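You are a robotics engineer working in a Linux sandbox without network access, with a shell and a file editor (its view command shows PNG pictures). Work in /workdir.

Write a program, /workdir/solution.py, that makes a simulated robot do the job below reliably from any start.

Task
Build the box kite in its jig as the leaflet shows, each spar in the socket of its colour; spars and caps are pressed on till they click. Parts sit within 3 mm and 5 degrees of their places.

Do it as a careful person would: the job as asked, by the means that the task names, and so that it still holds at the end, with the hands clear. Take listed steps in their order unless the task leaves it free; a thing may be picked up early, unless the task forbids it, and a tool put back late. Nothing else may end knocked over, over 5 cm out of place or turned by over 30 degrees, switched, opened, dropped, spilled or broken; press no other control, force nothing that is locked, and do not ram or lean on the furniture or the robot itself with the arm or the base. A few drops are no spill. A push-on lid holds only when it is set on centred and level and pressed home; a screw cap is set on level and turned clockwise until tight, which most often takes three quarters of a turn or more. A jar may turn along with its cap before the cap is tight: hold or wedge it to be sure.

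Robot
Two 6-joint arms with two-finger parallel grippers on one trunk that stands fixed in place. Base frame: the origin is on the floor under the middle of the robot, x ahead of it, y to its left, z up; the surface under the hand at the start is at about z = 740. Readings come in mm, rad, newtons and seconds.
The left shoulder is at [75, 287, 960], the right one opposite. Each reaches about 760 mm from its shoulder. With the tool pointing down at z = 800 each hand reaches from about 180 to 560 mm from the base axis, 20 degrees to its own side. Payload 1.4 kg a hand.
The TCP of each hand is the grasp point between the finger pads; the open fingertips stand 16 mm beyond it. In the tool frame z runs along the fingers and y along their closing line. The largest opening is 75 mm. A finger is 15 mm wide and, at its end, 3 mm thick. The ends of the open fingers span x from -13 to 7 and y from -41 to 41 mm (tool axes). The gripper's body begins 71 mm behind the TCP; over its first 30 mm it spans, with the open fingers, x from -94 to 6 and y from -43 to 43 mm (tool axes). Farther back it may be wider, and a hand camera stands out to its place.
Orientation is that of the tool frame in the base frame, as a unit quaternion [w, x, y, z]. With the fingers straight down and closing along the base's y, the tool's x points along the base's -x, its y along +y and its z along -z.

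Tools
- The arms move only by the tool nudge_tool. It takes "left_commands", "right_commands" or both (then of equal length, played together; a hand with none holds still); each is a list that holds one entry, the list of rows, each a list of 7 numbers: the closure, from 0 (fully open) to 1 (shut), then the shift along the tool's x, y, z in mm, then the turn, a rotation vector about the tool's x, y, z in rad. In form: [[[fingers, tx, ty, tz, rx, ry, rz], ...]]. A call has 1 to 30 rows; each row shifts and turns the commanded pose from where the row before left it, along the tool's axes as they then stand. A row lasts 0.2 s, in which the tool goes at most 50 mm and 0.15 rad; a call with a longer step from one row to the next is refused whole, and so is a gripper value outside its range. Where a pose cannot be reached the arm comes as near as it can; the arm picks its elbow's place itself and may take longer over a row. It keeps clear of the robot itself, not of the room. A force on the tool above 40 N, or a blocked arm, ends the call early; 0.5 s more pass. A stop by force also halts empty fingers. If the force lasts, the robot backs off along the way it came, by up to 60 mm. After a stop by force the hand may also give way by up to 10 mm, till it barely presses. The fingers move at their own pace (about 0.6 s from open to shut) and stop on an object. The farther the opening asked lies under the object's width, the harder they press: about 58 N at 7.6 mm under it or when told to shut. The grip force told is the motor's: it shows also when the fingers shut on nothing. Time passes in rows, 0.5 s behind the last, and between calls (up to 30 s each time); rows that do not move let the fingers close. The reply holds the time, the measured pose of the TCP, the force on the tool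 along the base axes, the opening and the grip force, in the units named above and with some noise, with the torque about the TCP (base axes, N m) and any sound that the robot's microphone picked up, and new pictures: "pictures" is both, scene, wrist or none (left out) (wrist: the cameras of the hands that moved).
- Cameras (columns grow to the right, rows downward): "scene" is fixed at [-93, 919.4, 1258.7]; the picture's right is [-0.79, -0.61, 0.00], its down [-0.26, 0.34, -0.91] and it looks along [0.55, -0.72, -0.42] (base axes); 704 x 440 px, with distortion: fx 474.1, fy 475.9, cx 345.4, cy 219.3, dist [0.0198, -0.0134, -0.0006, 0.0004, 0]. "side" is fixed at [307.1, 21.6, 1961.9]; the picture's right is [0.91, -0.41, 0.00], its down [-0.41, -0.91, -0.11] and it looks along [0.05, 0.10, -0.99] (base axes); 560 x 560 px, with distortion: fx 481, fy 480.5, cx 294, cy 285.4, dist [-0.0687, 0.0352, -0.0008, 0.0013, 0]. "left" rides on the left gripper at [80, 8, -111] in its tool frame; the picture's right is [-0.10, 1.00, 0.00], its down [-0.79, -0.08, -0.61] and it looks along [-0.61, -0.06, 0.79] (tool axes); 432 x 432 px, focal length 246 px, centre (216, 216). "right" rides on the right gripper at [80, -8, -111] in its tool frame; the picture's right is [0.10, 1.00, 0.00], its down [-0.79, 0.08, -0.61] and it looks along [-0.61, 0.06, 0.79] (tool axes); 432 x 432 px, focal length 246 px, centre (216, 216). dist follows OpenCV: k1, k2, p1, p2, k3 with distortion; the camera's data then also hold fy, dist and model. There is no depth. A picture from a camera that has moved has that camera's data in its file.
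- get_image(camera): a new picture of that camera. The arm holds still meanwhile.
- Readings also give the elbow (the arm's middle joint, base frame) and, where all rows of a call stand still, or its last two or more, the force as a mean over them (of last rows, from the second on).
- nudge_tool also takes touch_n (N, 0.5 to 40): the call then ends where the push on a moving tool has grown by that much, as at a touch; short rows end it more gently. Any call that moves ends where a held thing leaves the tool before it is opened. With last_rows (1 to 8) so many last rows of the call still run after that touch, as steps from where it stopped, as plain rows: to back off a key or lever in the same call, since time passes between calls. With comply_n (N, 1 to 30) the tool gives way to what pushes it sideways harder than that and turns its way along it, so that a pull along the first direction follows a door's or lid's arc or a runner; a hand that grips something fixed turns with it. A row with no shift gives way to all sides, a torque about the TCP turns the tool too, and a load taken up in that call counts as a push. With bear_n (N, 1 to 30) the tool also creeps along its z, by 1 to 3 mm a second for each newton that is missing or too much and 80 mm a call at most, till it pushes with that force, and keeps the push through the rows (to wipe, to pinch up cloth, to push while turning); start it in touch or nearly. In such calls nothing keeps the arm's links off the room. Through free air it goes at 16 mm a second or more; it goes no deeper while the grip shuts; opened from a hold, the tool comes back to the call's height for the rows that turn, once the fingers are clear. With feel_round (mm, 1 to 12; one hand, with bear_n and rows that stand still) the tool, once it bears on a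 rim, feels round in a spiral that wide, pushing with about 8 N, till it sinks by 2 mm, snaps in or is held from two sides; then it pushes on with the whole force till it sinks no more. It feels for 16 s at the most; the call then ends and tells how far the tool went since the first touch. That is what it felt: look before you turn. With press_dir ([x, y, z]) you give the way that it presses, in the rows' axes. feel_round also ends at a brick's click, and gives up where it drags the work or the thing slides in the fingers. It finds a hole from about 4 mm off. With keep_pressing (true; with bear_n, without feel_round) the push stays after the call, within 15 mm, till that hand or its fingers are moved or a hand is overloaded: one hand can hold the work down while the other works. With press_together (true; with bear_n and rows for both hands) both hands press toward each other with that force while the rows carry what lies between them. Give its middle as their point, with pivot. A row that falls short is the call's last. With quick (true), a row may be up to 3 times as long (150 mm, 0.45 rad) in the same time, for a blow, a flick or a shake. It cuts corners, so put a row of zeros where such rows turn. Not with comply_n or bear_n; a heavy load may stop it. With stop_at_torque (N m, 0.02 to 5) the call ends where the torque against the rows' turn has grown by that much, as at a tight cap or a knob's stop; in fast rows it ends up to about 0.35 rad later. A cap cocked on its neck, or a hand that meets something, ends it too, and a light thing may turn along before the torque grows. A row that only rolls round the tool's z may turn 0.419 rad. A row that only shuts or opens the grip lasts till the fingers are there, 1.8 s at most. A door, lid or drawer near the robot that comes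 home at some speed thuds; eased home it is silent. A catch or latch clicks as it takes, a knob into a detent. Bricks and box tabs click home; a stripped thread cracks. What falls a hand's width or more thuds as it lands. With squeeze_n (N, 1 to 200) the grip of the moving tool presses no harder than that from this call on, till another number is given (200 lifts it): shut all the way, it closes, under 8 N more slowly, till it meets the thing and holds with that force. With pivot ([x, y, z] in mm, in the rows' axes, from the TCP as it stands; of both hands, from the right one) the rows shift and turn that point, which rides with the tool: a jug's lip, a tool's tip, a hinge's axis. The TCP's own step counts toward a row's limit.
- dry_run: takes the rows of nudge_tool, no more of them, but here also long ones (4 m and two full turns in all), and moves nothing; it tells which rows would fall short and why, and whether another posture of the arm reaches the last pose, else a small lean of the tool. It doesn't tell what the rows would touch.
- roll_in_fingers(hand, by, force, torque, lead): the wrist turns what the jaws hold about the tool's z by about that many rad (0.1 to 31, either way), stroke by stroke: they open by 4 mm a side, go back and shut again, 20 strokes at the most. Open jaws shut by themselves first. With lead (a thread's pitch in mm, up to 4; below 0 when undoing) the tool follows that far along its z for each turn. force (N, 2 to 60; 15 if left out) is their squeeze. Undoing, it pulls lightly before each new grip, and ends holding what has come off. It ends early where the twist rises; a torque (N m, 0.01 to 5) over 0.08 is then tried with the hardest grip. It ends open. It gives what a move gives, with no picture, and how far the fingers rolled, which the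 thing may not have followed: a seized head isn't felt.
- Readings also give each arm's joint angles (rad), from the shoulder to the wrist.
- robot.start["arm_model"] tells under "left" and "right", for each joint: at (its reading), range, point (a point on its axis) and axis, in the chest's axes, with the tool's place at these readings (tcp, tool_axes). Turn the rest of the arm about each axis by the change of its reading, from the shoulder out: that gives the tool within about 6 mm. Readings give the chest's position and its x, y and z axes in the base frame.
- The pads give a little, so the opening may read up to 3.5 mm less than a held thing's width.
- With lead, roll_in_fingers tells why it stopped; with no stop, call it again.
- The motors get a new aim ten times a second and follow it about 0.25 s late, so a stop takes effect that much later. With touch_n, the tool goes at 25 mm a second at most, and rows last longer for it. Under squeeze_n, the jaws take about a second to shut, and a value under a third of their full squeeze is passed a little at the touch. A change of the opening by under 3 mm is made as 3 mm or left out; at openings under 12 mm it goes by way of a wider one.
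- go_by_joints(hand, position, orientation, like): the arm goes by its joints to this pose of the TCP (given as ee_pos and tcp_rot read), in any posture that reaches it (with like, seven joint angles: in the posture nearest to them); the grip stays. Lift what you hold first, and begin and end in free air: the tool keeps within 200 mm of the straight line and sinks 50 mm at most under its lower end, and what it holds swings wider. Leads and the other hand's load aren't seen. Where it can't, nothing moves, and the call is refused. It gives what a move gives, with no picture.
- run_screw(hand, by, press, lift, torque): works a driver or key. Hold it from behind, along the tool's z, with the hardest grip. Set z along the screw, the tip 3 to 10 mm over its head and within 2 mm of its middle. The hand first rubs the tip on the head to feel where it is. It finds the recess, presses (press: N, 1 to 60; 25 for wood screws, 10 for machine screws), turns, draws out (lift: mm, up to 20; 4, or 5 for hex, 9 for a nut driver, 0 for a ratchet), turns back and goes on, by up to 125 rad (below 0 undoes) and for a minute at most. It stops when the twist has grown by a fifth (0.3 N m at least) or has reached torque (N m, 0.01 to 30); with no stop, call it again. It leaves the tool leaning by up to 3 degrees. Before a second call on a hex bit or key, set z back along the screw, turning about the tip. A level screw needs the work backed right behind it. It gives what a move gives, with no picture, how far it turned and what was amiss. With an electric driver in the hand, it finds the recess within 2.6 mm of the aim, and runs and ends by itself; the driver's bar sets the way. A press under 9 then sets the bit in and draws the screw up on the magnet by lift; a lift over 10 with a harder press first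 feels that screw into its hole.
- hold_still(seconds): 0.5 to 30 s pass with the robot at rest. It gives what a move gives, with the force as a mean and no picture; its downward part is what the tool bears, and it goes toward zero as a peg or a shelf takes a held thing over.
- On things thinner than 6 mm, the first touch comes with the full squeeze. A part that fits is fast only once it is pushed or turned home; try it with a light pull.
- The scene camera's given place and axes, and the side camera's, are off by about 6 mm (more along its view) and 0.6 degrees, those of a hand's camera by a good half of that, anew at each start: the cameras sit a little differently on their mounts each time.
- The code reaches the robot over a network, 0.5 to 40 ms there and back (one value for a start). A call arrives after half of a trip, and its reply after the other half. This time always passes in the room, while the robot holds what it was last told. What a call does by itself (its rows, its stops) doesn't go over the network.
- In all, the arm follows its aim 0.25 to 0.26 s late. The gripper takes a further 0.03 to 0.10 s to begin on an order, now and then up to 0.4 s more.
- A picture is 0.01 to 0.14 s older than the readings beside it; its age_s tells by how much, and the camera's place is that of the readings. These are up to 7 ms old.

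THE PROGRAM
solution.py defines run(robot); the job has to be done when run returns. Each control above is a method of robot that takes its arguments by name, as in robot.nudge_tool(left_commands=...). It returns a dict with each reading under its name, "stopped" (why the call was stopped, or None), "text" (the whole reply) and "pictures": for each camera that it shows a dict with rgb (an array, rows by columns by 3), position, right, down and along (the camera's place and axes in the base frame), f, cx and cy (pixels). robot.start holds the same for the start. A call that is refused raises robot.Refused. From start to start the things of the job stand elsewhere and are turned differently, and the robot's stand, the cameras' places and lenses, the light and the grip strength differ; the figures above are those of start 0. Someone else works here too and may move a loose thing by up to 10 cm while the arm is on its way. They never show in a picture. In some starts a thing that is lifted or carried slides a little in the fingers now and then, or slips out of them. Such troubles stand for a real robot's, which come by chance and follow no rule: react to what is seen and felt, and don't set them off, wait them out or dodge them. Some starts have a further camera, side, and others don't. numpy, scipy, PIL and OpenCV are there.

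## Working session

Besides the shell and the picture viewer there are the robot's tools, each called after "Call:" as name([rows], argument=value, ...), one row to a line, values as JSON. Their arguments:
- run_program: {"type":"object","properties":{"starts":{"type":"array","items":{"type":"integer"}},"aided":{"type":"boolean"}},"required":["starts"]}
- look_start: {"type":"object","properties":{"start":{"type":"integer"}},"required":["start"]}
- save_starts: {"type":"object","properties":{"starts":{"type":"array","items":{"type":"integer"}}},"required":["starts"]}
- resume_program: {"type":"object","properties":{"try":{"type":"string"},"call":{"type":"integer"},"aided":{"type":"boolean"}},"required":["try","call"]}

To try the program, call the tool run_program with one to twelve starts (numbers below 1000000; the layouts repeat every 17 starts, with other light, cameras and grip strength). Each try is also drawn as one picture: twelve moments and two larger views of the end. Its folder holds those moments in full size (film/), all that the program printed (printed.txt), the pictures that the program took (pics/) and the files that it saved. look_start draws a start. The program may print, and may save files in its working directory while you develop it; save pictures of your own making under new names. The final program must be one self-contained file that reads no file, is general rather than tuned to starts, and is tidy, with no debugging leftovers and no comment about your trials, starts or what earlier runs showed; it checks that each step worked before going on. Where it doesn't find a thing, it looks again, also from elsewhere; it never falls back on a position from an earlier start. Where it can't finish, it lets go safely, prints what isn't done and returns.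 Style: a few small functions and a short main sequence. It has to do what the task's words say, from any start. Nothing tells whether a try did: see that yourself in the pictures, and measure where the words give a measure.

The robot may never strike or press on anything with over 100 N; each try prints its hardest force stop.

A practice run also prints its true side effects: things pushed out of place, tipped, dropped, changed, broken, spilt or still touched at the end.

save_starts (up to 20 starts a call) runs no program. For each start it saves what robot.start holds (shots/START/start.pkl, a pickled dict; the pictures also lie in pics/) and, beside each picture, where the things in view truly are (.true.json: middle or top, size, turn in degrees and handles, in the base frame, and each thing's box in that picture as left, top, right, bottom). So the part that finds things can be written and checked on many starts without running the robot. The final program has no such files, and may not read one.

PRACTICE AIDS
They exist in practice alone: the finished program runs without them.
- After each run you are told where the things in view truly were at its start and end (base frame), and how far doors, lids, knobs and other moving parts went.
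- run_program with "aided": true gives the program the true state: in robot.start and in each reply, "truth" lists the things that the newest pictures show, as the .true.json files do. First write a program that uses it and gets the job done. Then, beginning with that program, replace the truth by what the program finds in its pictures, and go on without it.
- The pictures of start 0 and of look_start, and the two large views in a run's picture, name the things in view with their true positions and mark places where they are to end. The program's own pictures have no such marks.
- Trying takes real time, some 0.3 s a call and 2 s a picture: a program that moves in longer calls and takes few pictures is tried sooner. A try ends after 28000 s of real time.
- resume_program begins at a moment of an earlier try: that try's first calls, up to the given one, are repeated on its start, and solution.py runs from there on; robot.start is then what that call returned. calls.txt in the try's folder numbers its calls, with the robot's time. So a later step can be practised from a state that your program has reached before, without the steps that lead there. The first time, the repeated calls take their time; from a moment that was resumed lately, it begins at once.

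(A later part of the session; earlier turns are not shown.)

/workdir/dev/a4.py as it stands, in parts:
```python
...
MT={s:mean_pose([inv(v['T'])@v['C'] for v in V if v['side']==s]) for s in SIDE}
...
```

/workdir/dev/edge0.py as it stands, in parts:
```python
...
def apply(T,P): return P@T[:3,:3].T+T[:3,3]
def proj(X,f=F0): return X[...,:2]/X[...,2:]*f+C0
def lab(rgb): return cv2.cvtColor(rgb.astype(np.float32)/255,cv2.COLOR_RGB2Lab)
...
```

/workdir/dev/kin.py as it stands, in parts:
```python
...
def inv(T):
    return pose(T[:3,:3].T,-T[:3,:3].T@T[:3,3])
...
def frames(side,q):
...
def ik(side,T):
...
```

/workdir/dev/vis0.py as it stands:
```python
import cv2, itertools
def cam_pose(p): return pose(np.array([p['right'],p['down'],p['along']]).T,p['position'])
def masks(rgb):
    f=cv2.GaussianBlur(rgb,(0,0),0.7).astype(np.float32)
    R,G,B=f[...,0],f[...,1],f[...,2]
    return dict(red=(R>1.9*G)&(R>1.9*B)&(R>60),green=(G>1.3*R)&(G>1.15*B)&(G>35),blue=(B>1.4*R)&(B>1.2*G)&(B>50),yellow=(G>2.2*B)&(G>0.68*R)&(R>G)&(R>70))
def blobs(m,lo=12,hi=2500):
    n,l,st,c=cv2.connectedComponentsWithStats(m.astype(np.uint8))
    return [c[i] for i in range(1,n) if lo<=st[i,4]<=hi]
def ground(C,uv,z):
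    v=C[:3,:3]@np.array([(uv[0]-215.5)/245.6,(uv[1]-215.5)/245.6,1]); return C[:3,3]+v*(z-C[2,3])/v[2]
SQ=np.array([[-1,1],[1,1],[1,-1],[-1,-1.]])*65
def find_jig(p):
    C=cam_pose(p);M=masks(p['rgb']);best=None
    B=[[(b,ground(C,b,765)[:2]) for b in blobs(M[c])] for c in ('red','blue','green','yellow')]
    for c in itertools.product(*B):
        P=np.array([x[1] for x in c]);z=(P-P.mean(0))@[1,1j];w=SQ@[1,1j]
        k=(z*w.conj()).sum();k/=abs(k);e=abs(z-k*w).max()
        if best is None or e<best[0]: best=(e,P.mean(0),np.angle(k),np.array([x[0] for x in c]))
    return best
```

View /workdir/pics/z.png

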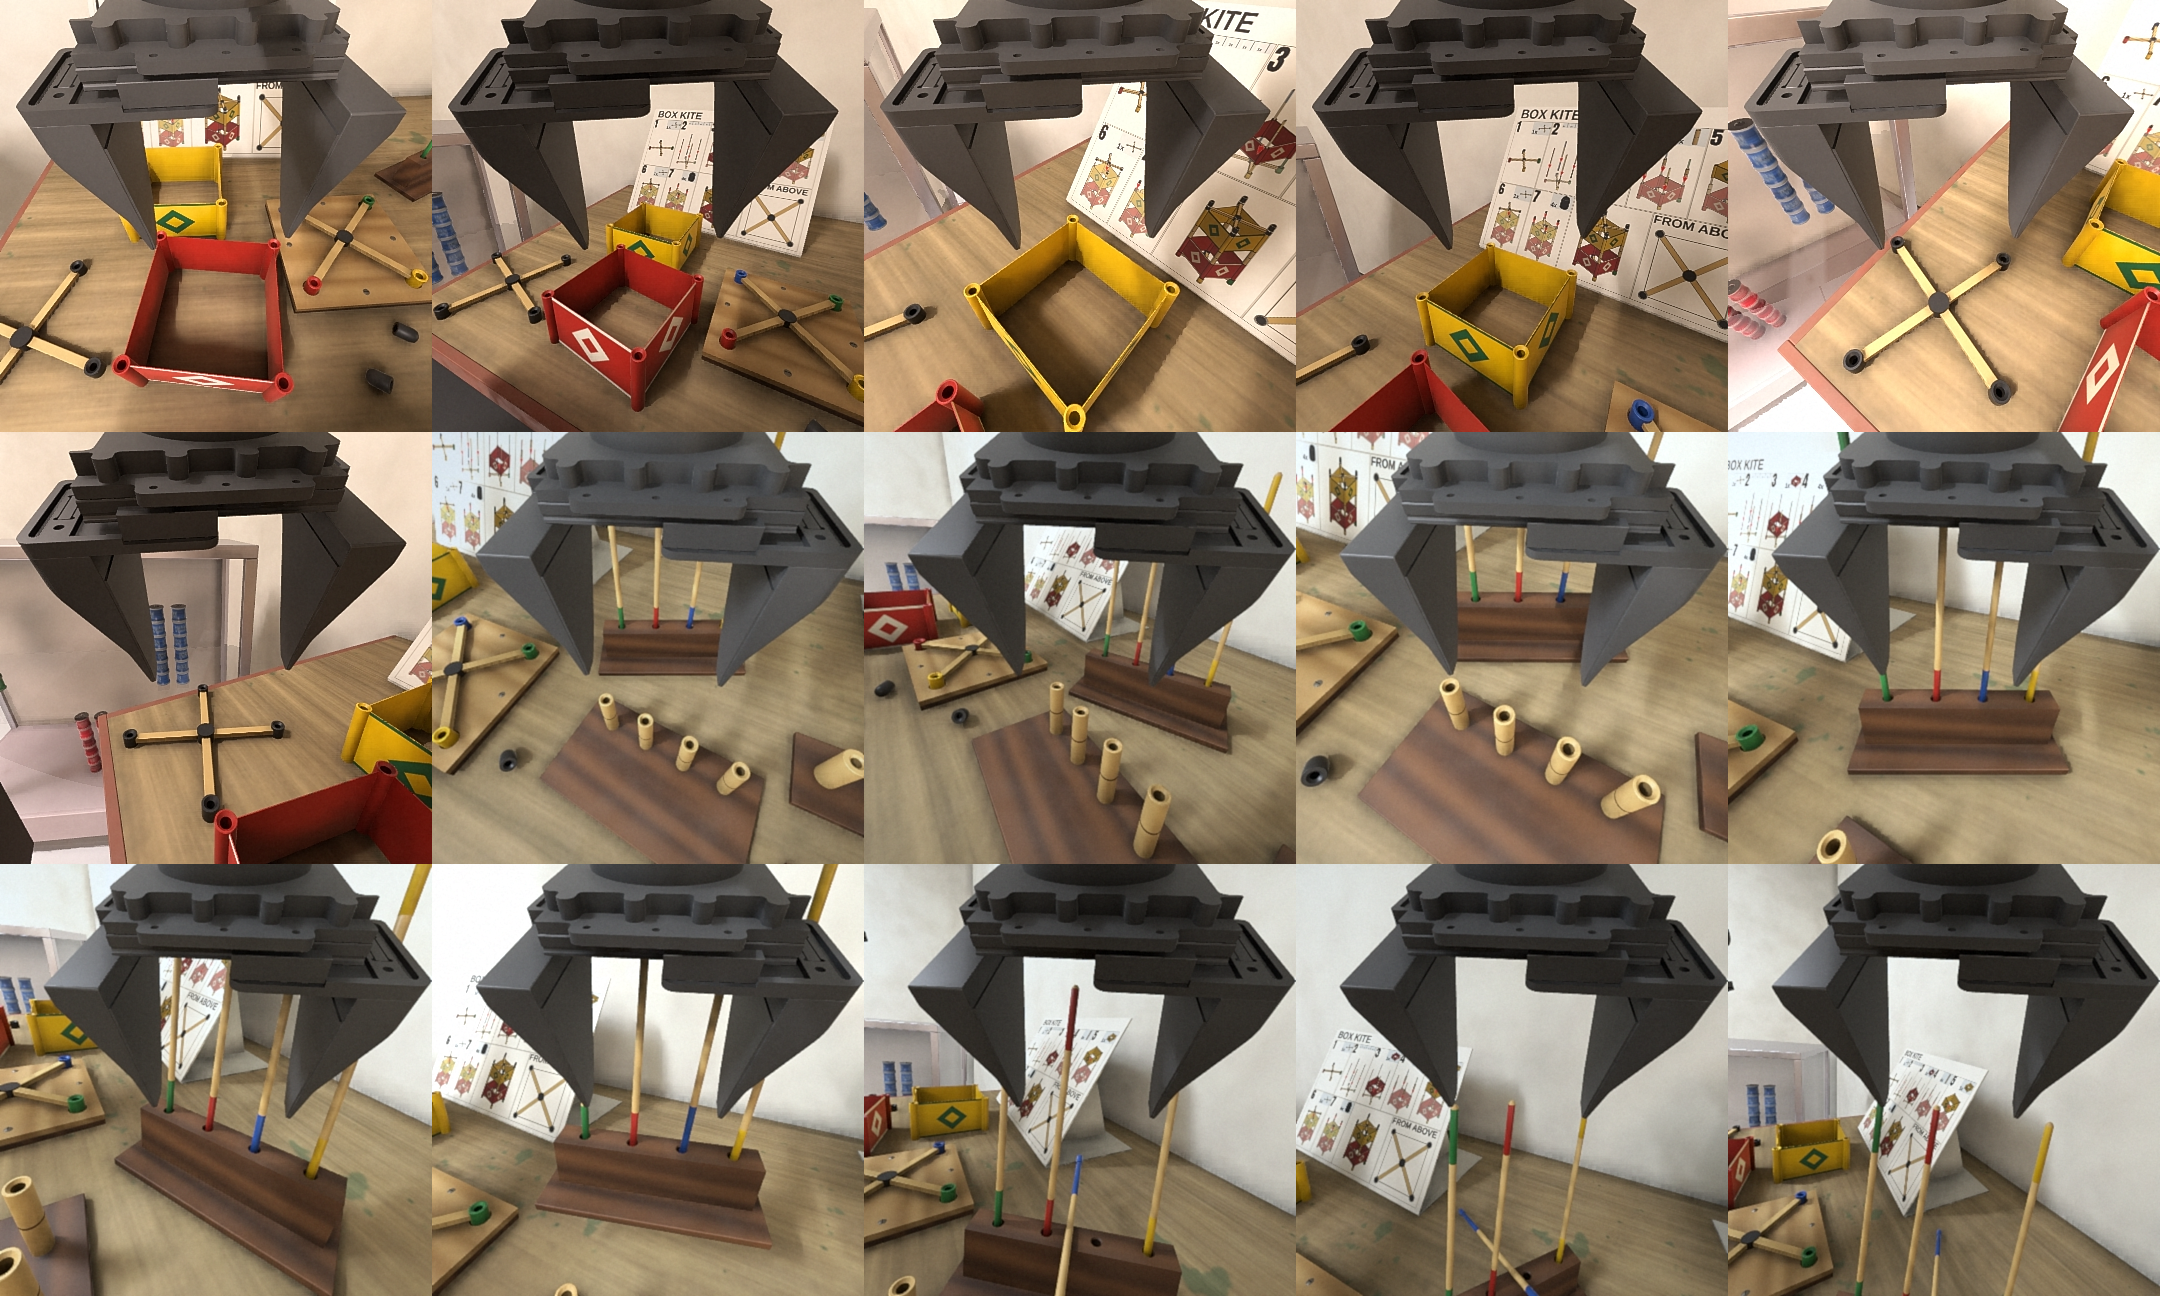

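```bash
cd /workdir/dev && cat > a8.py <<'E'
from a4 import *
exec(open('vis0.py').read())
L=pickle.load(open('../runs/009_start17/log.pkl','rb'))['log']
for j in (0,1,4):
    out=[];g0=None
    for l in [l for l in L if l.get('tag')==('j',j)]:
        p=l['r']['pictures']['left'];g=cv2.cvtColor(p['rgb'],cv2.COLOR_RGB2GRAY)
        if g0 is None:
            g0=g;m=np.zeros_like(g);m[15:165,15:-15]=1;pts=cv2.goodFeaturesToTrack(g,40,0.02,8,mask=m)
            X=np.array([ground(cam_pose(p),u,755) for u in pts[:,0]])
        u=cv2.calcOpticalFlowPyrLK(g0,g,pts,None)[0][:,0]
        qr=ik('left',cam_pose(p)@inv(MT['left']))
        Fj=frames('left',qr)[j];ax=Fj[:3,:3]@[[0,0,1],[0,1,0],0,0,[-1,0,0]][j]
        u0=proj(apply(inv(cam_pose(p)),X));u1=proj(apply(inv(cam_pose(p)),X-1e-3*np.cross(ax,X-Fj[:3,3])))
        out.append((ik('left',l['cmd'])[j]*1000,qr[j]*1000,((u-u0)*(u1-u0)).sum()/((u1-u0)**2).sum()))
    o=np.array(out);print('J',j)
    for n,v in (('c-r ',o[:,0]-o[:,1]),('read',o[:,1]-o[0,1]),('t-r ',o[:,2])): print(n,' '.join('%5.1f'%x for x in v))
E
python3 a8.py
```

```text
J 0
c-r   -6.7  -5.2  -4.5  -2.9  -1.4  -2.7  -0.8   0.7   1.2  -0.3  -1.8  -1.9  -2.6  -3.0  -3.4  -4.6  -6.1  -5.4  -4.8  -4.7  -3.8  -5.3  -4.5  -2.8  -1.8  -0.8   1.2   0.1   2.1   3.0   3.0   4.2   5.4   5.2
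read   0.0   0.0   0.8   0.7   0.7   3.5   3.1   3.1   4.1   4.1   4.1   2.7   1.9   0.8  -0.3  -0.6  -0.6  -2.8  -5.0  -6.5  -8.9  -8.9 -11.2 -14.4 -13.9 -13.5 -13.9 -11.3 -11.9 -11.3  -9.7  -9.4  -9.2  -7.4
t-r   -0.0  -0.1  -0.8  -0.3  -0.8  -3.5  -3.1  -3.0  -3.9  -3.7  -3.9  -2.5  -1.7  -0.9   0.4   0.9  -0.1   1.1   1.3   0.8  -0.8   0.3  -0.3  -0.7  -0.5  -5.4  -1.3  -3.2  -2.3  -3.2  -4.7  -4.8  -5.1  -5.8
J 1
c-r    6.8   8.7  11.4  14.0   8.8   8.1  11.0  12.6  15.6  12.6   9.0   6.4   3.7   1.0  -2.1  -5.2  -7.3 -10.7 -13.6 -16.7 -16.5 -19.2 -16.5 -19.2 -16.2 -13.8 -10.5  -7.9  -4.9  -1.8   1.1   4.2   6.9   9.1
read   0.0   1.2   1.4   1.9  10.1  13.8  13.9  15.2  15.2  15.2  15.8  15.5  15.1  14.8  14.9  15.1  14.2  14.5  14.5  14.6  11.3  11.1   5.4   5.1   5.0   5.6   5.3   5.7   5.8   5.6   5.7   5.7   6.0   6.7
t-r    0.0   0.7   0.2  -0.5   0.7   0.8  -4.0   0.8   1.2   1.2   0.2   1.9   1.8   1.0   2.0   1.0   2.0   1.8   2.4   1.9   2.6   2.2   0.6   0.8   1.0   0.4   0.7  -0.4  -3.5   0.2   0.4   0.8   0.6   1.1
J 4
c-r    4.3   7.3   5.7   8.8  12.0  11.1   6.9   9.3   8.5   6.0   2.3   4.4   1.5  -1.6  -2.5  -5.5  -9.0  -3.4  -7.0  -9.8  -1.5  -4.2  -7.3 -10.3  -7.3  -4.2  -1.1   1.8  -0.7   2.9   5.9   4.0   7.1  10.2
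read   0.0   0.0   4.6   4.5   4.3   8.3  15.4  16.0  19.8  19.3  20.0  14.9  14.8  14.9  12.8  12.8  13.3   4.7   5.3   5.1  -6.2  -6.4  -6.4  -6.4  -6.4  -6.5  -6.6  -6.5  -1.0  -1.5  -1.6   3.3   3.2   3.1
t-r    0.0   0.4  -0.5  -0.4  -1.1   0.2   0.2   0.5   0.6   0.6   5.1   2.1   2.1   3.5   3.8   3.8   5.6   2.4   2.6   5.4   3.8   2.4   3.5   3.4   3.6   2.5   2.0   1.9   3.6   2.1   1.3   0.9   1.1  -0.6
```

```bash
cd /workdir/dev && cat > a9.py <<'E'
from a4 import *
L=pickle.load(open('../runs/005_start3/log.pkl','rb'))['log']
for side in ('left',):
    W=[l for l in L if l['side']==side and l['r']['pictures'] and abs(l['cmd'][1,3])>400 and l['grip']<0.95]
    R=MT[side][:3,:3];c=MT[side][:3,3]
    for al in np.r_[30:40:1.,40:62:2.5]:
        ys=np.arange(-1.1,1.1,0.001);rows=[]
        for l in W:
            im=lab(l['r']['pictures'][side]['rgb'])
            uv=proj(np.c_[0*ys-np.sin(np.radians(al)),ys,0*ys+np.cos(np.radians(al))]@R).astype(np.float32)
            p=cv2.remap(im,uv[None,:,0],uv[None,:,1],cv2.INTER_LINEAR)[0]
            d=(p[:,0]<52)&(np.hypot(p[:,1],p[:,2])<11)&(p[:,0]>0)
            g=l['r'][side+'_finger_gap'];row=[g/2]
            for sg in(-1,1):
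                rho=80/np.sin(np.radians(al));i=np.argmin(abs(ys-(sg*(g/2+1.5+(al-32)*.3)-c[1])/rho))
                k=np.flatnonzero(d)
                if len(k)==0 or abs(k-i).min()>15: row+=[np.nan]*2;continue
                i=k[abs(k-i).argmin()];a=b=i
                while a>0 and d[a]:a-=1
                while b<len(d)-1 and d[b]:b+=1
                row+=[ys[a],ys[b]]
            rows.append(row)
        rows=np.array(rows);s='%.1f '%al
        for k,sg in((1,-1),(2,-1),(3,1),(4,1)):
            o=np.isfinite(rows[:,k])
            if o.sum()<4: s+=' '*22;continue
            from scipy.stats import theilslopes
            m,b=theilslopes(rows[o,k],sg*rows[o,0],method='joint')[:2];rho=1/m
            s+='| %6.1f %6.1f %6.1f'%(c[0]-rho*np.sin(np.radians(al)),b*rho+c[1],c[2]+rho*np.cos(np.radians(al)))
        print(s)
E
python3 a9.py 2>&1 | grep -v Warn
```

```text
30.0                                             |    0.5    0.8   26.3|    5.7    3.8   17.3
31.0 |    8.0   -3.2    8.5|    2.3   -0.1   17.9|    4.4    0.1   14.6|    6.9    4.3   10.2
32.0 |    8.2   -3.8    3.5|   -0.3    0.2   17.1|    0.8    0.2   15.4|    6.2    5.2    6.8
33.0 |    7.6   -4.9    0.1|   -3.7    0.1   17.5|   -2.5    0.3   15.7|    6.5    6.1    1.8
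34.0 |    7.8   -5.6   -4.4|   -5.9    0.2   16.0|   -5.9    0.3   16.0|    7.5    6.4   -3.9
35.0 |    8.6   -6.0   -9.4|   -8.1    0.0   14.5|   -6.8    0.2   12.6|    8.3    7.2   -9.0
36.0 |    7.9   -7.1  -12.1|   -9.8    0.2   12.2|   -9.4    0.4   11.6|    7.3    8.0  -11.3
37.0 |    6.7   -8.8  -14.2|  -11.8    0.1   10.4|  -10.5    0.1    8.7|    7.0    9.3  -14.5
38.0 |    7.0  -10.2  -18.1|  -13.9    0.1    8.8|  -12.6    0.2    7.1|    6.6   10.9  -17.6
39.0 |    7.0  -11.4  -21.4|  -13.7    0.4    4.2|  -15.4    0.3    6.3|    6.6   12.4  -20.8
40.0 |    7.4  -12.3  -25.0|  -15.5    0.5    2.3|  -17.4    0.3    4.6|    6.8   13.6  -24.2
42.5 |    6.6  -15.9  -31.4|  -21.3   -0.0   -1.0|  -20.5    0.5   -1.8|    7.0   16.6  -31.8
45.0 |    7.6  -18.0  -39.2|  -24.0   -0.2   -7.5|  -24.9    0.8   -6.6|    6.7   19.5  -38.2
47.5 |    7.9  -20.4  -45.5|  -29.3   -0.6  -11.4|  -29.4    1.3  -11.3|    6.9   22.0  -44.6
50.0 |    7.5  -23.0  -50.7|  -34.1   -1.1  -15.9|  -34.0    1.6  -15.9|    6.3   24.2  -49.8
52.5 |    7.7  -24.3  -56.1|  -37.2   -1.1  -21.7|  -37.8    1.9  -21.2|    4.6   25.4  -53.8
55.0 |    7.1  -24.6  -60.6|  -40.7   -1.2  -27.1|  -42.9    2.3  -25.6|    5.0   25.3  -59.1
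57.5 |    1.0  -24.9  -61.3|   29.2   29.5  -79.3|    4.3  -36.4  -63.4|    4.9   25.4  -63.8
60.0 |  -10.7  -27.4  -59.3|   28.4   29.8  -81.9|    5.3  -34.8  -68.5|    4.7   25.5  -68.2
```

```bash
cd /workdir && ls . dev runs shots && cat dev/kin.py dev/mot0.py
```

```text
.:
dev
pics
runs
shots
solution.py
start0

dev:
a1.py
a2.pkl
a2.py
a3.pkl
a3.py
a4.py
a5.py
a6.py
a7.py
a8.py
a9.py
e1.py
e2.py
e3.py
e4.py
edge0.py
kin.py
mot0.py
t1.py
vis0.py

runs:
002_start3
003_start0
004_start0
004_start3
004_start5
004_start8
005_start0
005_start3
005_start5
006_start17
007_start17
008_start17
009_start17

shots:
0
1
10
11
12
13
14
15
16
2
3
4
5
6
7
8
9
import numpy as np
from scipy.spatial.transform import Rotation

def rot(v):
    return Rotation.from_rotvec(v).as_matrix()
def rotvec(R):
    return Rotation.from_matrix(R).as_rotvec()
def rx(a): c,s=np.cos(a),np.sin(a); return np.array([[1,0,0],[0,c,-s],[0,s,c]])
def ry(a): c,s=np.cos(a),np.sin(a); return np.array([[c,0,s],[0,1,0],[-s,0,c]])
def rz(a): c,s=np.cos(a),np.sin(a); return np.array([[c,-s,0],[s,c,0],[0,0,1]])
def pose(R=np.eye(3),p=(0,0,0)):
    T=np.eye(4); T[:3,:3]=R; T[:3,3]=p; return T
def inv(T):
    return pose(T[:3,:3].T,-T[:3,:3].T@T[:3,3])
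def quat_R(q):
    return Rotation.from_quat([q[1],q[2],q[3],q[0]]).as_matrix()
SIDE={'left':1,'right':-1}
UP,FORE,BEND,WR,HAND,OFF=264.0,252.24,0.24017,73.9,166.2,44.0
# canonical joints: heading, shoulder, elbow, pitch, yaw(0 = straight), roll
def canon(side,j):
    s=SIDE[side]
    return np.array([-s*j[0],j[1],j[3],j[4],s*(j[5]-np.pi/2),s*j[6]])
def frames(side,q):
    F=[]
    T=pose(rz(q[0]),(60,300*SIDE[side],960)); F.append(T)
    T=T@pose(ry(q[1]),(20,0,0)); F.append(T)
    T=T@pose(ry(q[2]),(0,0,UP)); F.append(T)
    T=T@pose(ry(q[3]),(-60,0,245)); F.append(T)
    T=T@pose(rx(-q[4]),(0,0,WR)); F.append(T)
    T=T@pose(rz(-q[5])); F.append(T)
    F.append(T@pose(p=(OFF,0,HAND)))
    return F
def fk(side,q): return frames(side,q)[-1]
def ik(side,T):
    w=(T@np.array([-OFF,0,-HAND,1]))[:3]-(60,300*SIDE[side],960)
    q0=np.arctan2(w[1],w[0])
    a,b,c=Rotation.from_matrix(rz(-q0)@T[:3,:3]).as_euler('YXZ')
    a%=2*np.pi
    r=np.hypot(w[0],w[1])-20-WR*np.sin(a); z=w[2]-WR*np.cos(a)
    cs=(r*r+z*z-UP*UP-FORE*FORE)/(2*UP*FORE)
    if abs(cs)>1: return None
    e=np.arccos(cs)
    q1=np.arctan2(r,z)-np.arctan2(FORE*np.sin(e),UP+FORE*np.cos(e))
    q2=e+BEND
    return np.array([q0,q1,q2,a-q1-q2,-b,-c])
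LO=np.array([-2.5,-1.53589,0.03491,-1.53589,-1.53589,-2.05949]); HI=np.array([2.5,2.05949,3.05433,1.53589,1.53589,2.05949])
def tool(p,heading,lean,roll=0):
    """lean: angle of the fingers from straight down, toward heading."""
    return pose(rz(heading)@ry(np.pi-lean)@rz(roll),p)
def read_pose(r,side): return pose(quat_R(r[side+'_tcp_rot']),r[side+'_ee_pos'])
import pickle, time
LOG=[]
class Arm:
    def __init__(s,robot,side):
        s.robot,s.side=robot,side
        s.cmd=fk(side,canon(side,robot.start['arm_model'][side]['at']))
        s.grip=0.0
        s.r=robot.start
    def rows(s,poses):
        out=[];c=s.cmd
        for T in poses:
            D=inv(c)@T; out.append([float(s.grip),*map(float,D[:3,3]),*map(float,rotvec(D[:3,:3]))]); c=T
        return out
    def send(s,poses,**kw):
        t0=time.time()
        P=[];c=s.cmd
        for T in poses:
            D=inv(c)@T;w=rotvec(D[:3,:3]);n=int(max(1,np.ceil(np.linalg.norm(D[:3,3])/48),np.ceil(np.linalg.norm(w)/0.14)))
            P+=[c@pose(rot(w*(i+1)/n),D[:3,3]*(i+1)/n) for i in range(n)];c=T
        poses=P
        r=s.robot.nudge_tool(**{s.side+'_commands':[s.rows(poses)]},**kw)
        s.cmd=poses[-1]; s.r=r
        LOG.append(dict(side=s.side,cmd=s.cmd.copy(),grip=s.grip,kw=kw,r=r,dt=time.time()-t0,n=len(poses)))
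        if r['stopped']: print('STOP',len(LOG),r['stopped'])
        return r
    def go(s,T,speed=1.0,**kw):
        q0,q1=ik(s.side,s.cmd),ik(s.side,T)
        if q1 is None or (q1<LO).any() or (q1>HI).any():
            print('unreachable',T[:3,3],q1); return None
        for n in range(1,200):
            P=[fk(s.side,q0+(q1-q0)*(i+1)/n) for i in range(n)]
            R=np.array(s.rows(P))
            if np.linalg.norm(R[:,1:4],axis=1).max()<40*speed and np.linalg.norm(R[:,4:],axis=1).max()<0.12*speed: break
        P+=[P[-1]]*2
        while len(P)>30:
            s.send(P[:25]); P=P[25:]
        return s.send(P,**kw)
    def line(s,T,step=10,hold=2,**kw):
        D=inv(s.cmd)@T; w=rotvec(D[:3,:3])
        n=int(max(1,np.ceil(np.linalg.norm(D[:3,3])/step),np.ceil(np.linalg.norm(w)/0.1)))
        P=[s.cmd@pose(rot(w*(i+1)/n),D[:3,3]*(i+1)/n) for i in range(n)]
        P+=[P[-1]]*hold
        while len(P)>30:
            s.send(P[:25]); P=P[25:]
        return s.send(P,**kw)
def view(side,target,dist,lean,dh=0,roll=0,ang=0.3):
    """tool pose whose camera sees target at dist, ang rad from tool z"""
    h=np.arctan2(target[1]-300*SIDE[side],target[0]-60)+dh
    T=tool((0,0,0),h,lean,roll)
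    pt=np.array([80,8*SIDE[side],-111])+dist*np.array([-np.sin(ang),0,np.cos(ang)])
    T[:3,3]=np.array(target)-T[:3,:3]@pt
    return T
def dump(robot):
    pickle.dump(dict(start=robot.start,log=LOG),open('log.pkl','wb'))
```

```bash
cd /workdir && cat dev/vis0.py dev/edge0.py
```

```text
import cv2, itertools
def cam_pose(p): return pose(np.array([p['right'],p['down'],p['along']]).T,p['position'])
def masks(rgb):
    f=cv2.GaussianBlur(rgb,(0,0),0.7).astype(np.float32)
    R,G,B=f[...,0],f[...,1],f[...,2]
    return dict(red=(R>1.9*G)&(R>1.9*B)&(R>60),green=(G>1.3*R)&(G>1.15*B)&(G>35),blue=(B>1.4*R)&(B>1.2*G)&(B>50),yellow=(G>2.2*B)&(G>0.68*R)&(R>G)&(R>70))
def blobs(m,lo=12,hi=2500):
    n,l,st,c=cv2.connectedComponentsWithStats(m.astype(np.uint8))
    return [c[i] for i in range(1,n) if lo<=st[i,4]<=hi]
def ground(C,uv,z):
    v=C[:3,:3]@np.array([(uv[0]-215.5)/245.6,(uv[1]-215.5)/245.6,1]); return C[:3,3]+v*(z-C[2,3])/v[2]
SQ=np.array([[-1,1],[1,1],[1,-1],[-1,-1.]])*65
def find_jig(p):
    C=cam_pose(p);M=masks(p['rgb']);best=None
    B=[[(b,ground(C,b,765)[:2]) for b in blobs(M[c])] for c in ('red','blue','green','yellow')]
    for c in itertools.product(*B):
        P=np.array([x[1] for x in c]);z=(P-P.mean(0))@[1,1j];w=SQ@[1,1j]
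        k=(z*w.conj()).sum();k/=abs(k);e=abs(z-k*w).max()
        if best is None or e<best[0]: best=(e,P.mean(0),np.angle(k),np.array([x[0] for x in c]))
    return best
from kin import *
import cv2
F0=245.6;C0=215.5
class Shape:
    def __init__(s): s.rods=[];s.boxes=[];s.balls=[]
    def rod(s,x,y,z0,z1,r,mat,ends=(1,1)): s.rods.append((x,y,z0,z1,r,mat,ends)); return s
    def box(s,c,half,yaw,mat): s.boxes.append((np.array(c,float),np.array(half,float),rz(yaw),mat)); return s
    def outline(s,eye,step=2.0):
        P=[];T=[];N=[];M=[]
        def add(p,t,n,m):
            P.append(p);T.append(np.broadcast_to(t,p.shape));N.append(np.broadcast_to(n,p.shape));M.extend([m]*len(p))
        for k,(x,y,z0,z1,r,mat,ends) in enumerate(s.rods):
            d=eye[:2]-(x,y);D=np.hypot(*d);a0=np.arctan2(d[1],d[0]);h=np.arccos(min(1,r/D))
            if h>0:
                z=np.linspace(z0+1,z1-1,max(2,int((z1-z0)/step)))
                for a in (a0-h,a0+h):
                    n=np.array([np.cos(a),np.sin(a),0]);add(np.array([x,y,0])+r*n+z[:,None]*[0,0,1],[0,0,1.],n,(mat,'r',k,0))
            for use,z,sg in zip(ends,(z0,z1),(-1,1)):
                if not use: continue
                a=a0+(np.linspace(h,2*np.pi-h,18) if (eye[2]-z)*sg>0 else np.linspace(-h,h,18))[1:-1]
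                n=np.c_[np.cos(a),np.sin(a),0*a]
                add(np.array([x,y,z])+r*n,np.c_[-n[:,1],n[:,0],0*a],n+[0,0,sg],(mat,'r',k,sg))
        for k,(c,half,R,mat) in enumerate(s.boxes):
            e=R.T@(eye-c)
            for i,j,l in ((0,1,2),(1,2,0),(2,0,1)):
                if half[l]<15: continue
                for si in(-1,1):
                    for sj in(-1,1):
                        if (e[i]*si>half[i])!=(e[j]*sj>half[j]):
                            t=np.linspace(-half[l]+2,half[l]-2,int(half[l]/step))
                            add(c+R[:,i]*si*half[i]+R[:,j]*sj*half[j]+t[:,None]*R[:,l],R[:,l],R[:,i]*si+R[:,j]*sj,(mat,'b',k,si if i==2 else sj))
        return np.vstack(P),np.vstack(T),np.vstack(N),M
    def hides(s,eye,P,grow=-0.15):
        V=P-eye;out=np.zeros(len(P),bool)
        V=np.where(abs(V)<1e-9,1e-9,V)
        for x,y,z0,z1,r,*_ in s.rods:
            o=eye[:2]-(x,y);a=(V[:,:2]**2).sum(1);b=V[:,:2]@o/a;dd=b*b-(o@o-(r+grow)**2)/a;q=np.sqrt(np.maximum(dd,0))
            ta,tb=(z0-grow-eye[2])/V[:,2],(z1+grow-eye[2])/V[:,2]
            out|=(dd>0)&(np.maximum(np.maximum(-b-q,np.minimum(ta,tb)),0)<np.minimum(np.minimum(-b+q,np.maximum(ta,tb)),1))
        for c,half,R,_ in s.boxes:
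            o=R.T@(eye-c);W=V@R;ta,tb=(-half-grow-o)/W,(half+grow-o)/W
            out|=np.maximum(np.minimum(ta,tb).max(1),0)<np.minimum(np.maximum(ta,tb).min(1),1)
        return out
def apply(T,P): return P@T[:3,:3].T+T[:3,3]
def proj(X,f=F0): return X[...,:2]/X[...,2:]*f+C0
def lab(rgb): return cv2.cvtColor(rgb.astype(np.float32)/255,cv2.COLOR_RGB2Lab)
def search(img,uv,n,reach):
    s=np.arange(-reach-1.5,reach+1.51,0.5);t=np.c_[-n[:,1],n[:,0]]
    prof=0
    for k in(-1,0,1):
        X=(uv[:,None]+k*t[:,None]+s[None,:,None]*n[:,None]).astype(np.float32)
        prof=prof+cv2.remap(img,X[...,0],X[...,1],cv2.INTER_CUBIC)/3
    g=np.linalg.norm((prof[:,4:]+prof[:,3:-1]-prof[:,1:-3]-prof[:,:-4])*[0.6,1,1],axis=2)/2;s=s[2:-2]
    pk=(g[:,1:-1]>=g[:,2:])&(g[:,1:-1]>g[:,:-2])
    sc=pk*g[:,1:-1]*np.exp(-0.5*(s[1:-1]/reach)**2)
    i=sc.argmax(1)+1;r=np.arange(len(i));a,b,c=g[r,i-1],g[r,i],g[r,i+1]
    return s[i]+0.25*(a-c)/np.minimum(a-2*b+c,-1e-6),np.where(sc.max(1)>0,b,0)
GM={}
def gmask(side):
    if side not in GM:
        m=np.zeros((432,432),np.uint8)
        P=np.array([[70,432],[70,350],[35,305],[140,180],[175,180],[175,310],[210,290],[265,290],[265,165],[295,165],[432,290],[380,432]])
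        if side=='right': P[:,0]=432-P[:,0]
        cv2.fillPoly(m,[P],1);GM[side]=m>0
    return GM[side]
def measure(img,side,shape,CO,reach,f=F0):
    eye=inv(CO)[:3,3];P,T,N,M=shape.outline(eye)
    X=apply(CO,P);uv=proj(X,f);t=proj(apply(CO,P+0.1*T),f)-uv;t/=np.linalg.norm(t,axis=1)[:,None];n=np.c_[t[:,1],-t[:,0]]
    n*=np.sign(((proj(apply(CO,P+0.1*N),f)-uv)*n).sum(1))[:,None]
    ok=(uv>4).all(1)&(uv<427).all(1)&~shape.hides(eye,P)
    ok[ok]&=~gmask(side)[uv[ok,1].astype(int),uv[ok,0].astype(int)]
    idx=np.flatnonzero(ok)
    d,g=search(img,uv[idx],n[idx],reach)
    k=g>3;idx=idx[k]
    return idx,P[idx],uv[idx]+d[k,None]*n[idx],n[idx],np.minimum(g[k]/10,1),[M[i] for i in idx]
def step(x): return pose(rot(x[3:]),x[:3])
def refine(img,side,shape,CO,f=F0,reaches=(6,4,3,2,1.5)):
    for reach in reaches:
        idx,P,q,n,w,M=measure(img,side,shape,CO,reach,f)
        for it in range(4):
            X=apply(CO,P);r=((proj(X,f)-q)*n).sum(1)
            G=np.c_[n*f/X[:,2:],-(n*X[:,:2]).sum(1)*f/X[:,2]**2]@CO[:3,:3]
            J=np.c_[G,np.cross(P,G)];W=w/(1+(r/(0.25*reach))**2)
            CO=CO@step(np.linalg.solve(J.T@(J*W[:,None])+1e-3*np.eye(6),-J.T@(W*r)))
    return CO,r,M
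def draw(rgb,shape,CO,z=3,f=F0):
    eye=inv(CO)[:3,3];P=shape.outline(eye)[0];P=P[~shape.hides(eye,P)]
    im=cv2.resize(rgb,None,fx=z,fy=z,interpolation=cv2.INTER_CUBIC)
    for u in proj(apply(CO,P),f): cv2.circle(im,tuple(int(round(v)) for v in (u+.5)*z-.5),0,(0,255,255),-1)
    return im
def foot(g):
    a,r,hr,hz,bw,bz0,bz1,B,Bz=g[:9]
    s=Shape()
    for (x,y),c in zip([[-1,1],[1,1],[1,-1],[-1,-1]],('red','blue','green','yellow')): s.rod(a*x,a*y,-14,0,r,c,(0,1))
    s.rod(0,0,hz-6,hz,hr,'black',(0,1))
    for yaw in(np.pi/4,-np.pi/4): s.box((0,0,(bz0+bz1)/2),(82,bw,(bz1-bz0)/2),yaw,'wood')
    s.box((0,0,Bz),(B,B,0.01),0,'board')
    return s
```

```bash
cd /workdir && cat dev/a4.py dev/a5.py; cat dev/e4.py
```

```text
from edge0 import *
import pickle,sys
from scipy.optimize import least_squares
np.set_printoptions(precision=2,suppress=True,linewidth=220)
V=pickle.load(open('a3.pkl','rb'))
def mean_pose(Ts): return pose(Rotation.from_matrix([T[:3,:3] for T in Ts]).mean().as_matrix(),np.mean([T[:3,3] for T in Ts],0))
MT={s:mean_pose([inv(v['T'])@v['C'] for v in V if v['side']==s]) for s in SIDE}
def grav(side,q):
    F=frames(side,q);m=[(1,1.47,(0,0,130)),(2,0.98,(-54,0,122)),(3,0.47,(0,0,55)),(4,0.4,(0,0,35)),(5,0.5,(0,0,80))]
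    t=np.zeros(6)
    for k,mm,c in m:
        p=apply(F[k],np.array(c,float))
        for j in range(k+1):
            ax=F[j][:3,:3]@[[0,0,1],[0,1,0],[0,1,0],[0,1,0],[-1,0,0],[0,0,-1]][j]
            t[j]+=ax@np.cross(p-F[j][:3,3],[0,0,-9.81*mm])/1000
    return t
if __name__=='__main__':
  for s in SIDE: print(s,MT[s][:3,3],np.round(rotvec(MT[s][:3,:3]),4).tolist())
  for v in V:
    v['qq']=ik(v['side'],v['C']@inv(MT[v['side']])); v['g']=grav(v['side'],v['q']); v['L']=np.linalg.cholesky(v['H']).T
    if v['qq'] is None: v['qq']=v['q']
  for st in (0,3,5):
    for side in SIDE:
        W=[v for v in V if v['st']==st and v['side']==side]
        O=[v['C']@v['CO'] for v in W];O0=mean_pose(O)
        print('##',st,side,len(W),'raw jig',O0[:3,3],np.degrees(rotvec(O0[:3,:3])),'sd',np.std([o[:3,3] for o in O],0),np.degrees(np.std([rotvec(o[:3,:3]) for o in O],0)))
        yaw=rotvec(O0[:3,:3])[2]
        def res(x,raw=False):
            Ow=pose(rot([x[3],x[4],0])@rz(yaw+x[5]),np.r_[O0[:2,3],770]+x[:3]);out=[]
            for v in W:
                q=v['qq']+x[6:12]+x[18:24]*v['g']+x[24:30]*np.sign(v['q']-v['qprev'])+x[30:36]*v['qq']
                E=inv(v['CO'])@inv(fk(side,q)@MT[side]@step(x[12:18]))@Ow
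                e=np.r_[E[:3,3],rotvec(E[:3,:3])]
                out.append(e if raw else v['L']@e)
            return np.array(out)
        for name,ex in (('off',[]),('grav',[18]),('grav+back',[18,24]),('grav+scale',[18,30])):
            sg=np.r_[50,50,50,.05,.05,.3,[0.001]+[.05]*5,[3]*3,[.01]*3,[1e-7]*18]
            for k in ex: sg[k:k+6]=.03
            o=least_squares(lambda y:np.r_[res(y*sg).ravel(),y],np.zeros(36),loss='soft_l1',max_nfev=12);x=o.x*sg
            e=res(x,True)
            print(name,'chi %.2f'%np.median(abs(res(x))),'e',1.48*np.median(abs(e[:,:3]),0),np.degrees(1.48*np.median(abs(e[:,3:]),0)),'jig',x[:3]+np.r_[O0[:2,3],770],np.degrees(x[3:5]),'off',np.degrees(x[7:12]),'cam',x[12:15],np.degrees(x[15:18]),[np.round(x[k:k+6]*1000,1).tolist() for k in ex])
from a4 import *
for v in V:
    v['qq']=ik(v['side'],v['C']@inv(MT[v['side']])); v['g']=grav(v['side'],v['q']); v['L']=np.linalg.cholesky(v['H']).T
    if v['qq'] is None: v['qq']=v['q']
RES=[]
for st in (0,3,5):
    for side in SIDE:
        W=[v for v in V if v['st']==st and v['side']==side]
        O=[v['C']@v['CO'] for v in W];O0=mean_pose(O)
        print('##',st,side,len(W))
        yaw=rotvec(O0[:3,:3])[2]
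        def res(x,raw=False):
            Ow=pose(rot([x[3],x[4],0])@rz(yaw+x[5]),np.r_[O0[:2,3],770]+x[:3]);out=[]
            for v in W:
                q=v['qq']+x[6:12]+x[18:24]*v['g']+x[24:30]*np.sign(v['q']-v['qprev'])+x[30:36]*v['qq']+x[36:42]*np.tanh(v['g']/0.05)
                E=inv(v['CO'])@inv(fk(side,q)@MT[side]@step(x[12:18]))@Ow
                e=np.r_[E[:3,3],rotvec(E[:3,:3])]
                out.append(e if raw else v['L']@e)
            return np.array(out)
        for name,ex in (('off',[]),('grav',[18]),('grav+back',[18,24]),('g+b+sg',[18,24,36]),('g+b+scale',[18,24,30])):
            sg=np.r_[50,50,50,.05,.05,.3,[0.001]+[.05]*5,[3]*3,[.01]*3,[1e-7]*24]
            for k in ex: sg[k:k+6]=.03
            y=np.zeros(len(sg))
            for it in range(4):
                r=res(y*sg);J=np.array([(res((y+1e-3*e)*sg)-r).ravel()/1e-3 if s>1e-6 else 0*r.ravel() for e,s in zip(np.eye(len(y)),sg)]).T
                d=0*y
                for k in range(8):
                    w=np.repeat(1/(1+((r+(J@d).reshape(-1,6))**2).sum(1)/10),6) if it else np.ones(r.size)
                    d=-np.linalg.solve(J.T@(J*w[:,None])+np.eye(len(y)),J.T@(w*r.ravel())+y)
                y=y+d
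            x=y*sg;e=res(x,True)
            print('%-10s'%name,'chi %.2f'%np.median(abs(res(x))),'e',1.48*np.median(abs(e[:,:3]),0),np.degrees(1.48*np.median(abs(e[:,3:]),0)),end=' ')
            if name in('g+b+sg',): print('\n   jig',x[:3]+np.r_[O0[:2,3],770],np.degrees(x[3:5]),'off',np.degrees(x[7:12]),'cam',x[12:15],np.degrees(x[15:18]),'\n   ',[np.round(x[k:k+6]*1000,1).tolist() for k in ex],end='')
            print()
def run(robot):
    A={s:Arm(robot,s) for s in SIDE}
    park={s:tool((300,430*SIDE[s],1040),0.5*SIDE[s],0.2) for s in SIDE}
    try:
        for s in SIDE: A[s].go(park[s])
        a=A['left']
        T0=view('left',(420,115,765),240,0.35); a.go(T0); q0=ik('left',T0)
        for j in (0,1,4):
            q=q0.copy()
            for d in [1]*9+[-1]*15+[1]*10:
                q[j]+=d*(0.0015 if j==0 else 0.003); a.send([fk('left',q)],pictures='wrist'); LOG[-1]['tag']=('j',j)
        def shot(side,tg,*args):
            T=view(side,tg,*args)
            r=A[side].go(T,pictures='wrist')
            if r is None: return
            LOG[-1]['tag']=('v',0)
            if 'out of reach' in r['text']: A[side].cmd=read_pose(r,side)
        a.go(tool((380,200,960),-.3,.3))
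        for tg in((329,305,790),(519,346,790),(321,513,750)):
            for lean,dh,d in ((0,0,280),(0.1,.7,260),(.1,-.7,260),(.45,.5,330),(.45,-.4,330)):
                shot('left',tg,d,lean,dh,0,0.35)
        a.go(park['left'])
        for lean,dh,d in ((0,0,240),(0.1,.7,220),(.1,-.7,220),(.45,.5,220),(.45,-.4,220),(0,0,170)):
            shot('right',(440,-165,800),d,lean,dh,0,0.35)
        A['right'].go(tool((420,-200,950),.3,.6))
        for z in (800,900,990):
          for lean,dh,d in ((.6,0,230),(0.7,.6,200),(.7,-.5,200)):
            shot('right',(580,-120,z),d,lean-(.3 if z==800 else 0),dh,0,0.5)
    finally:
        dump(robot)
```

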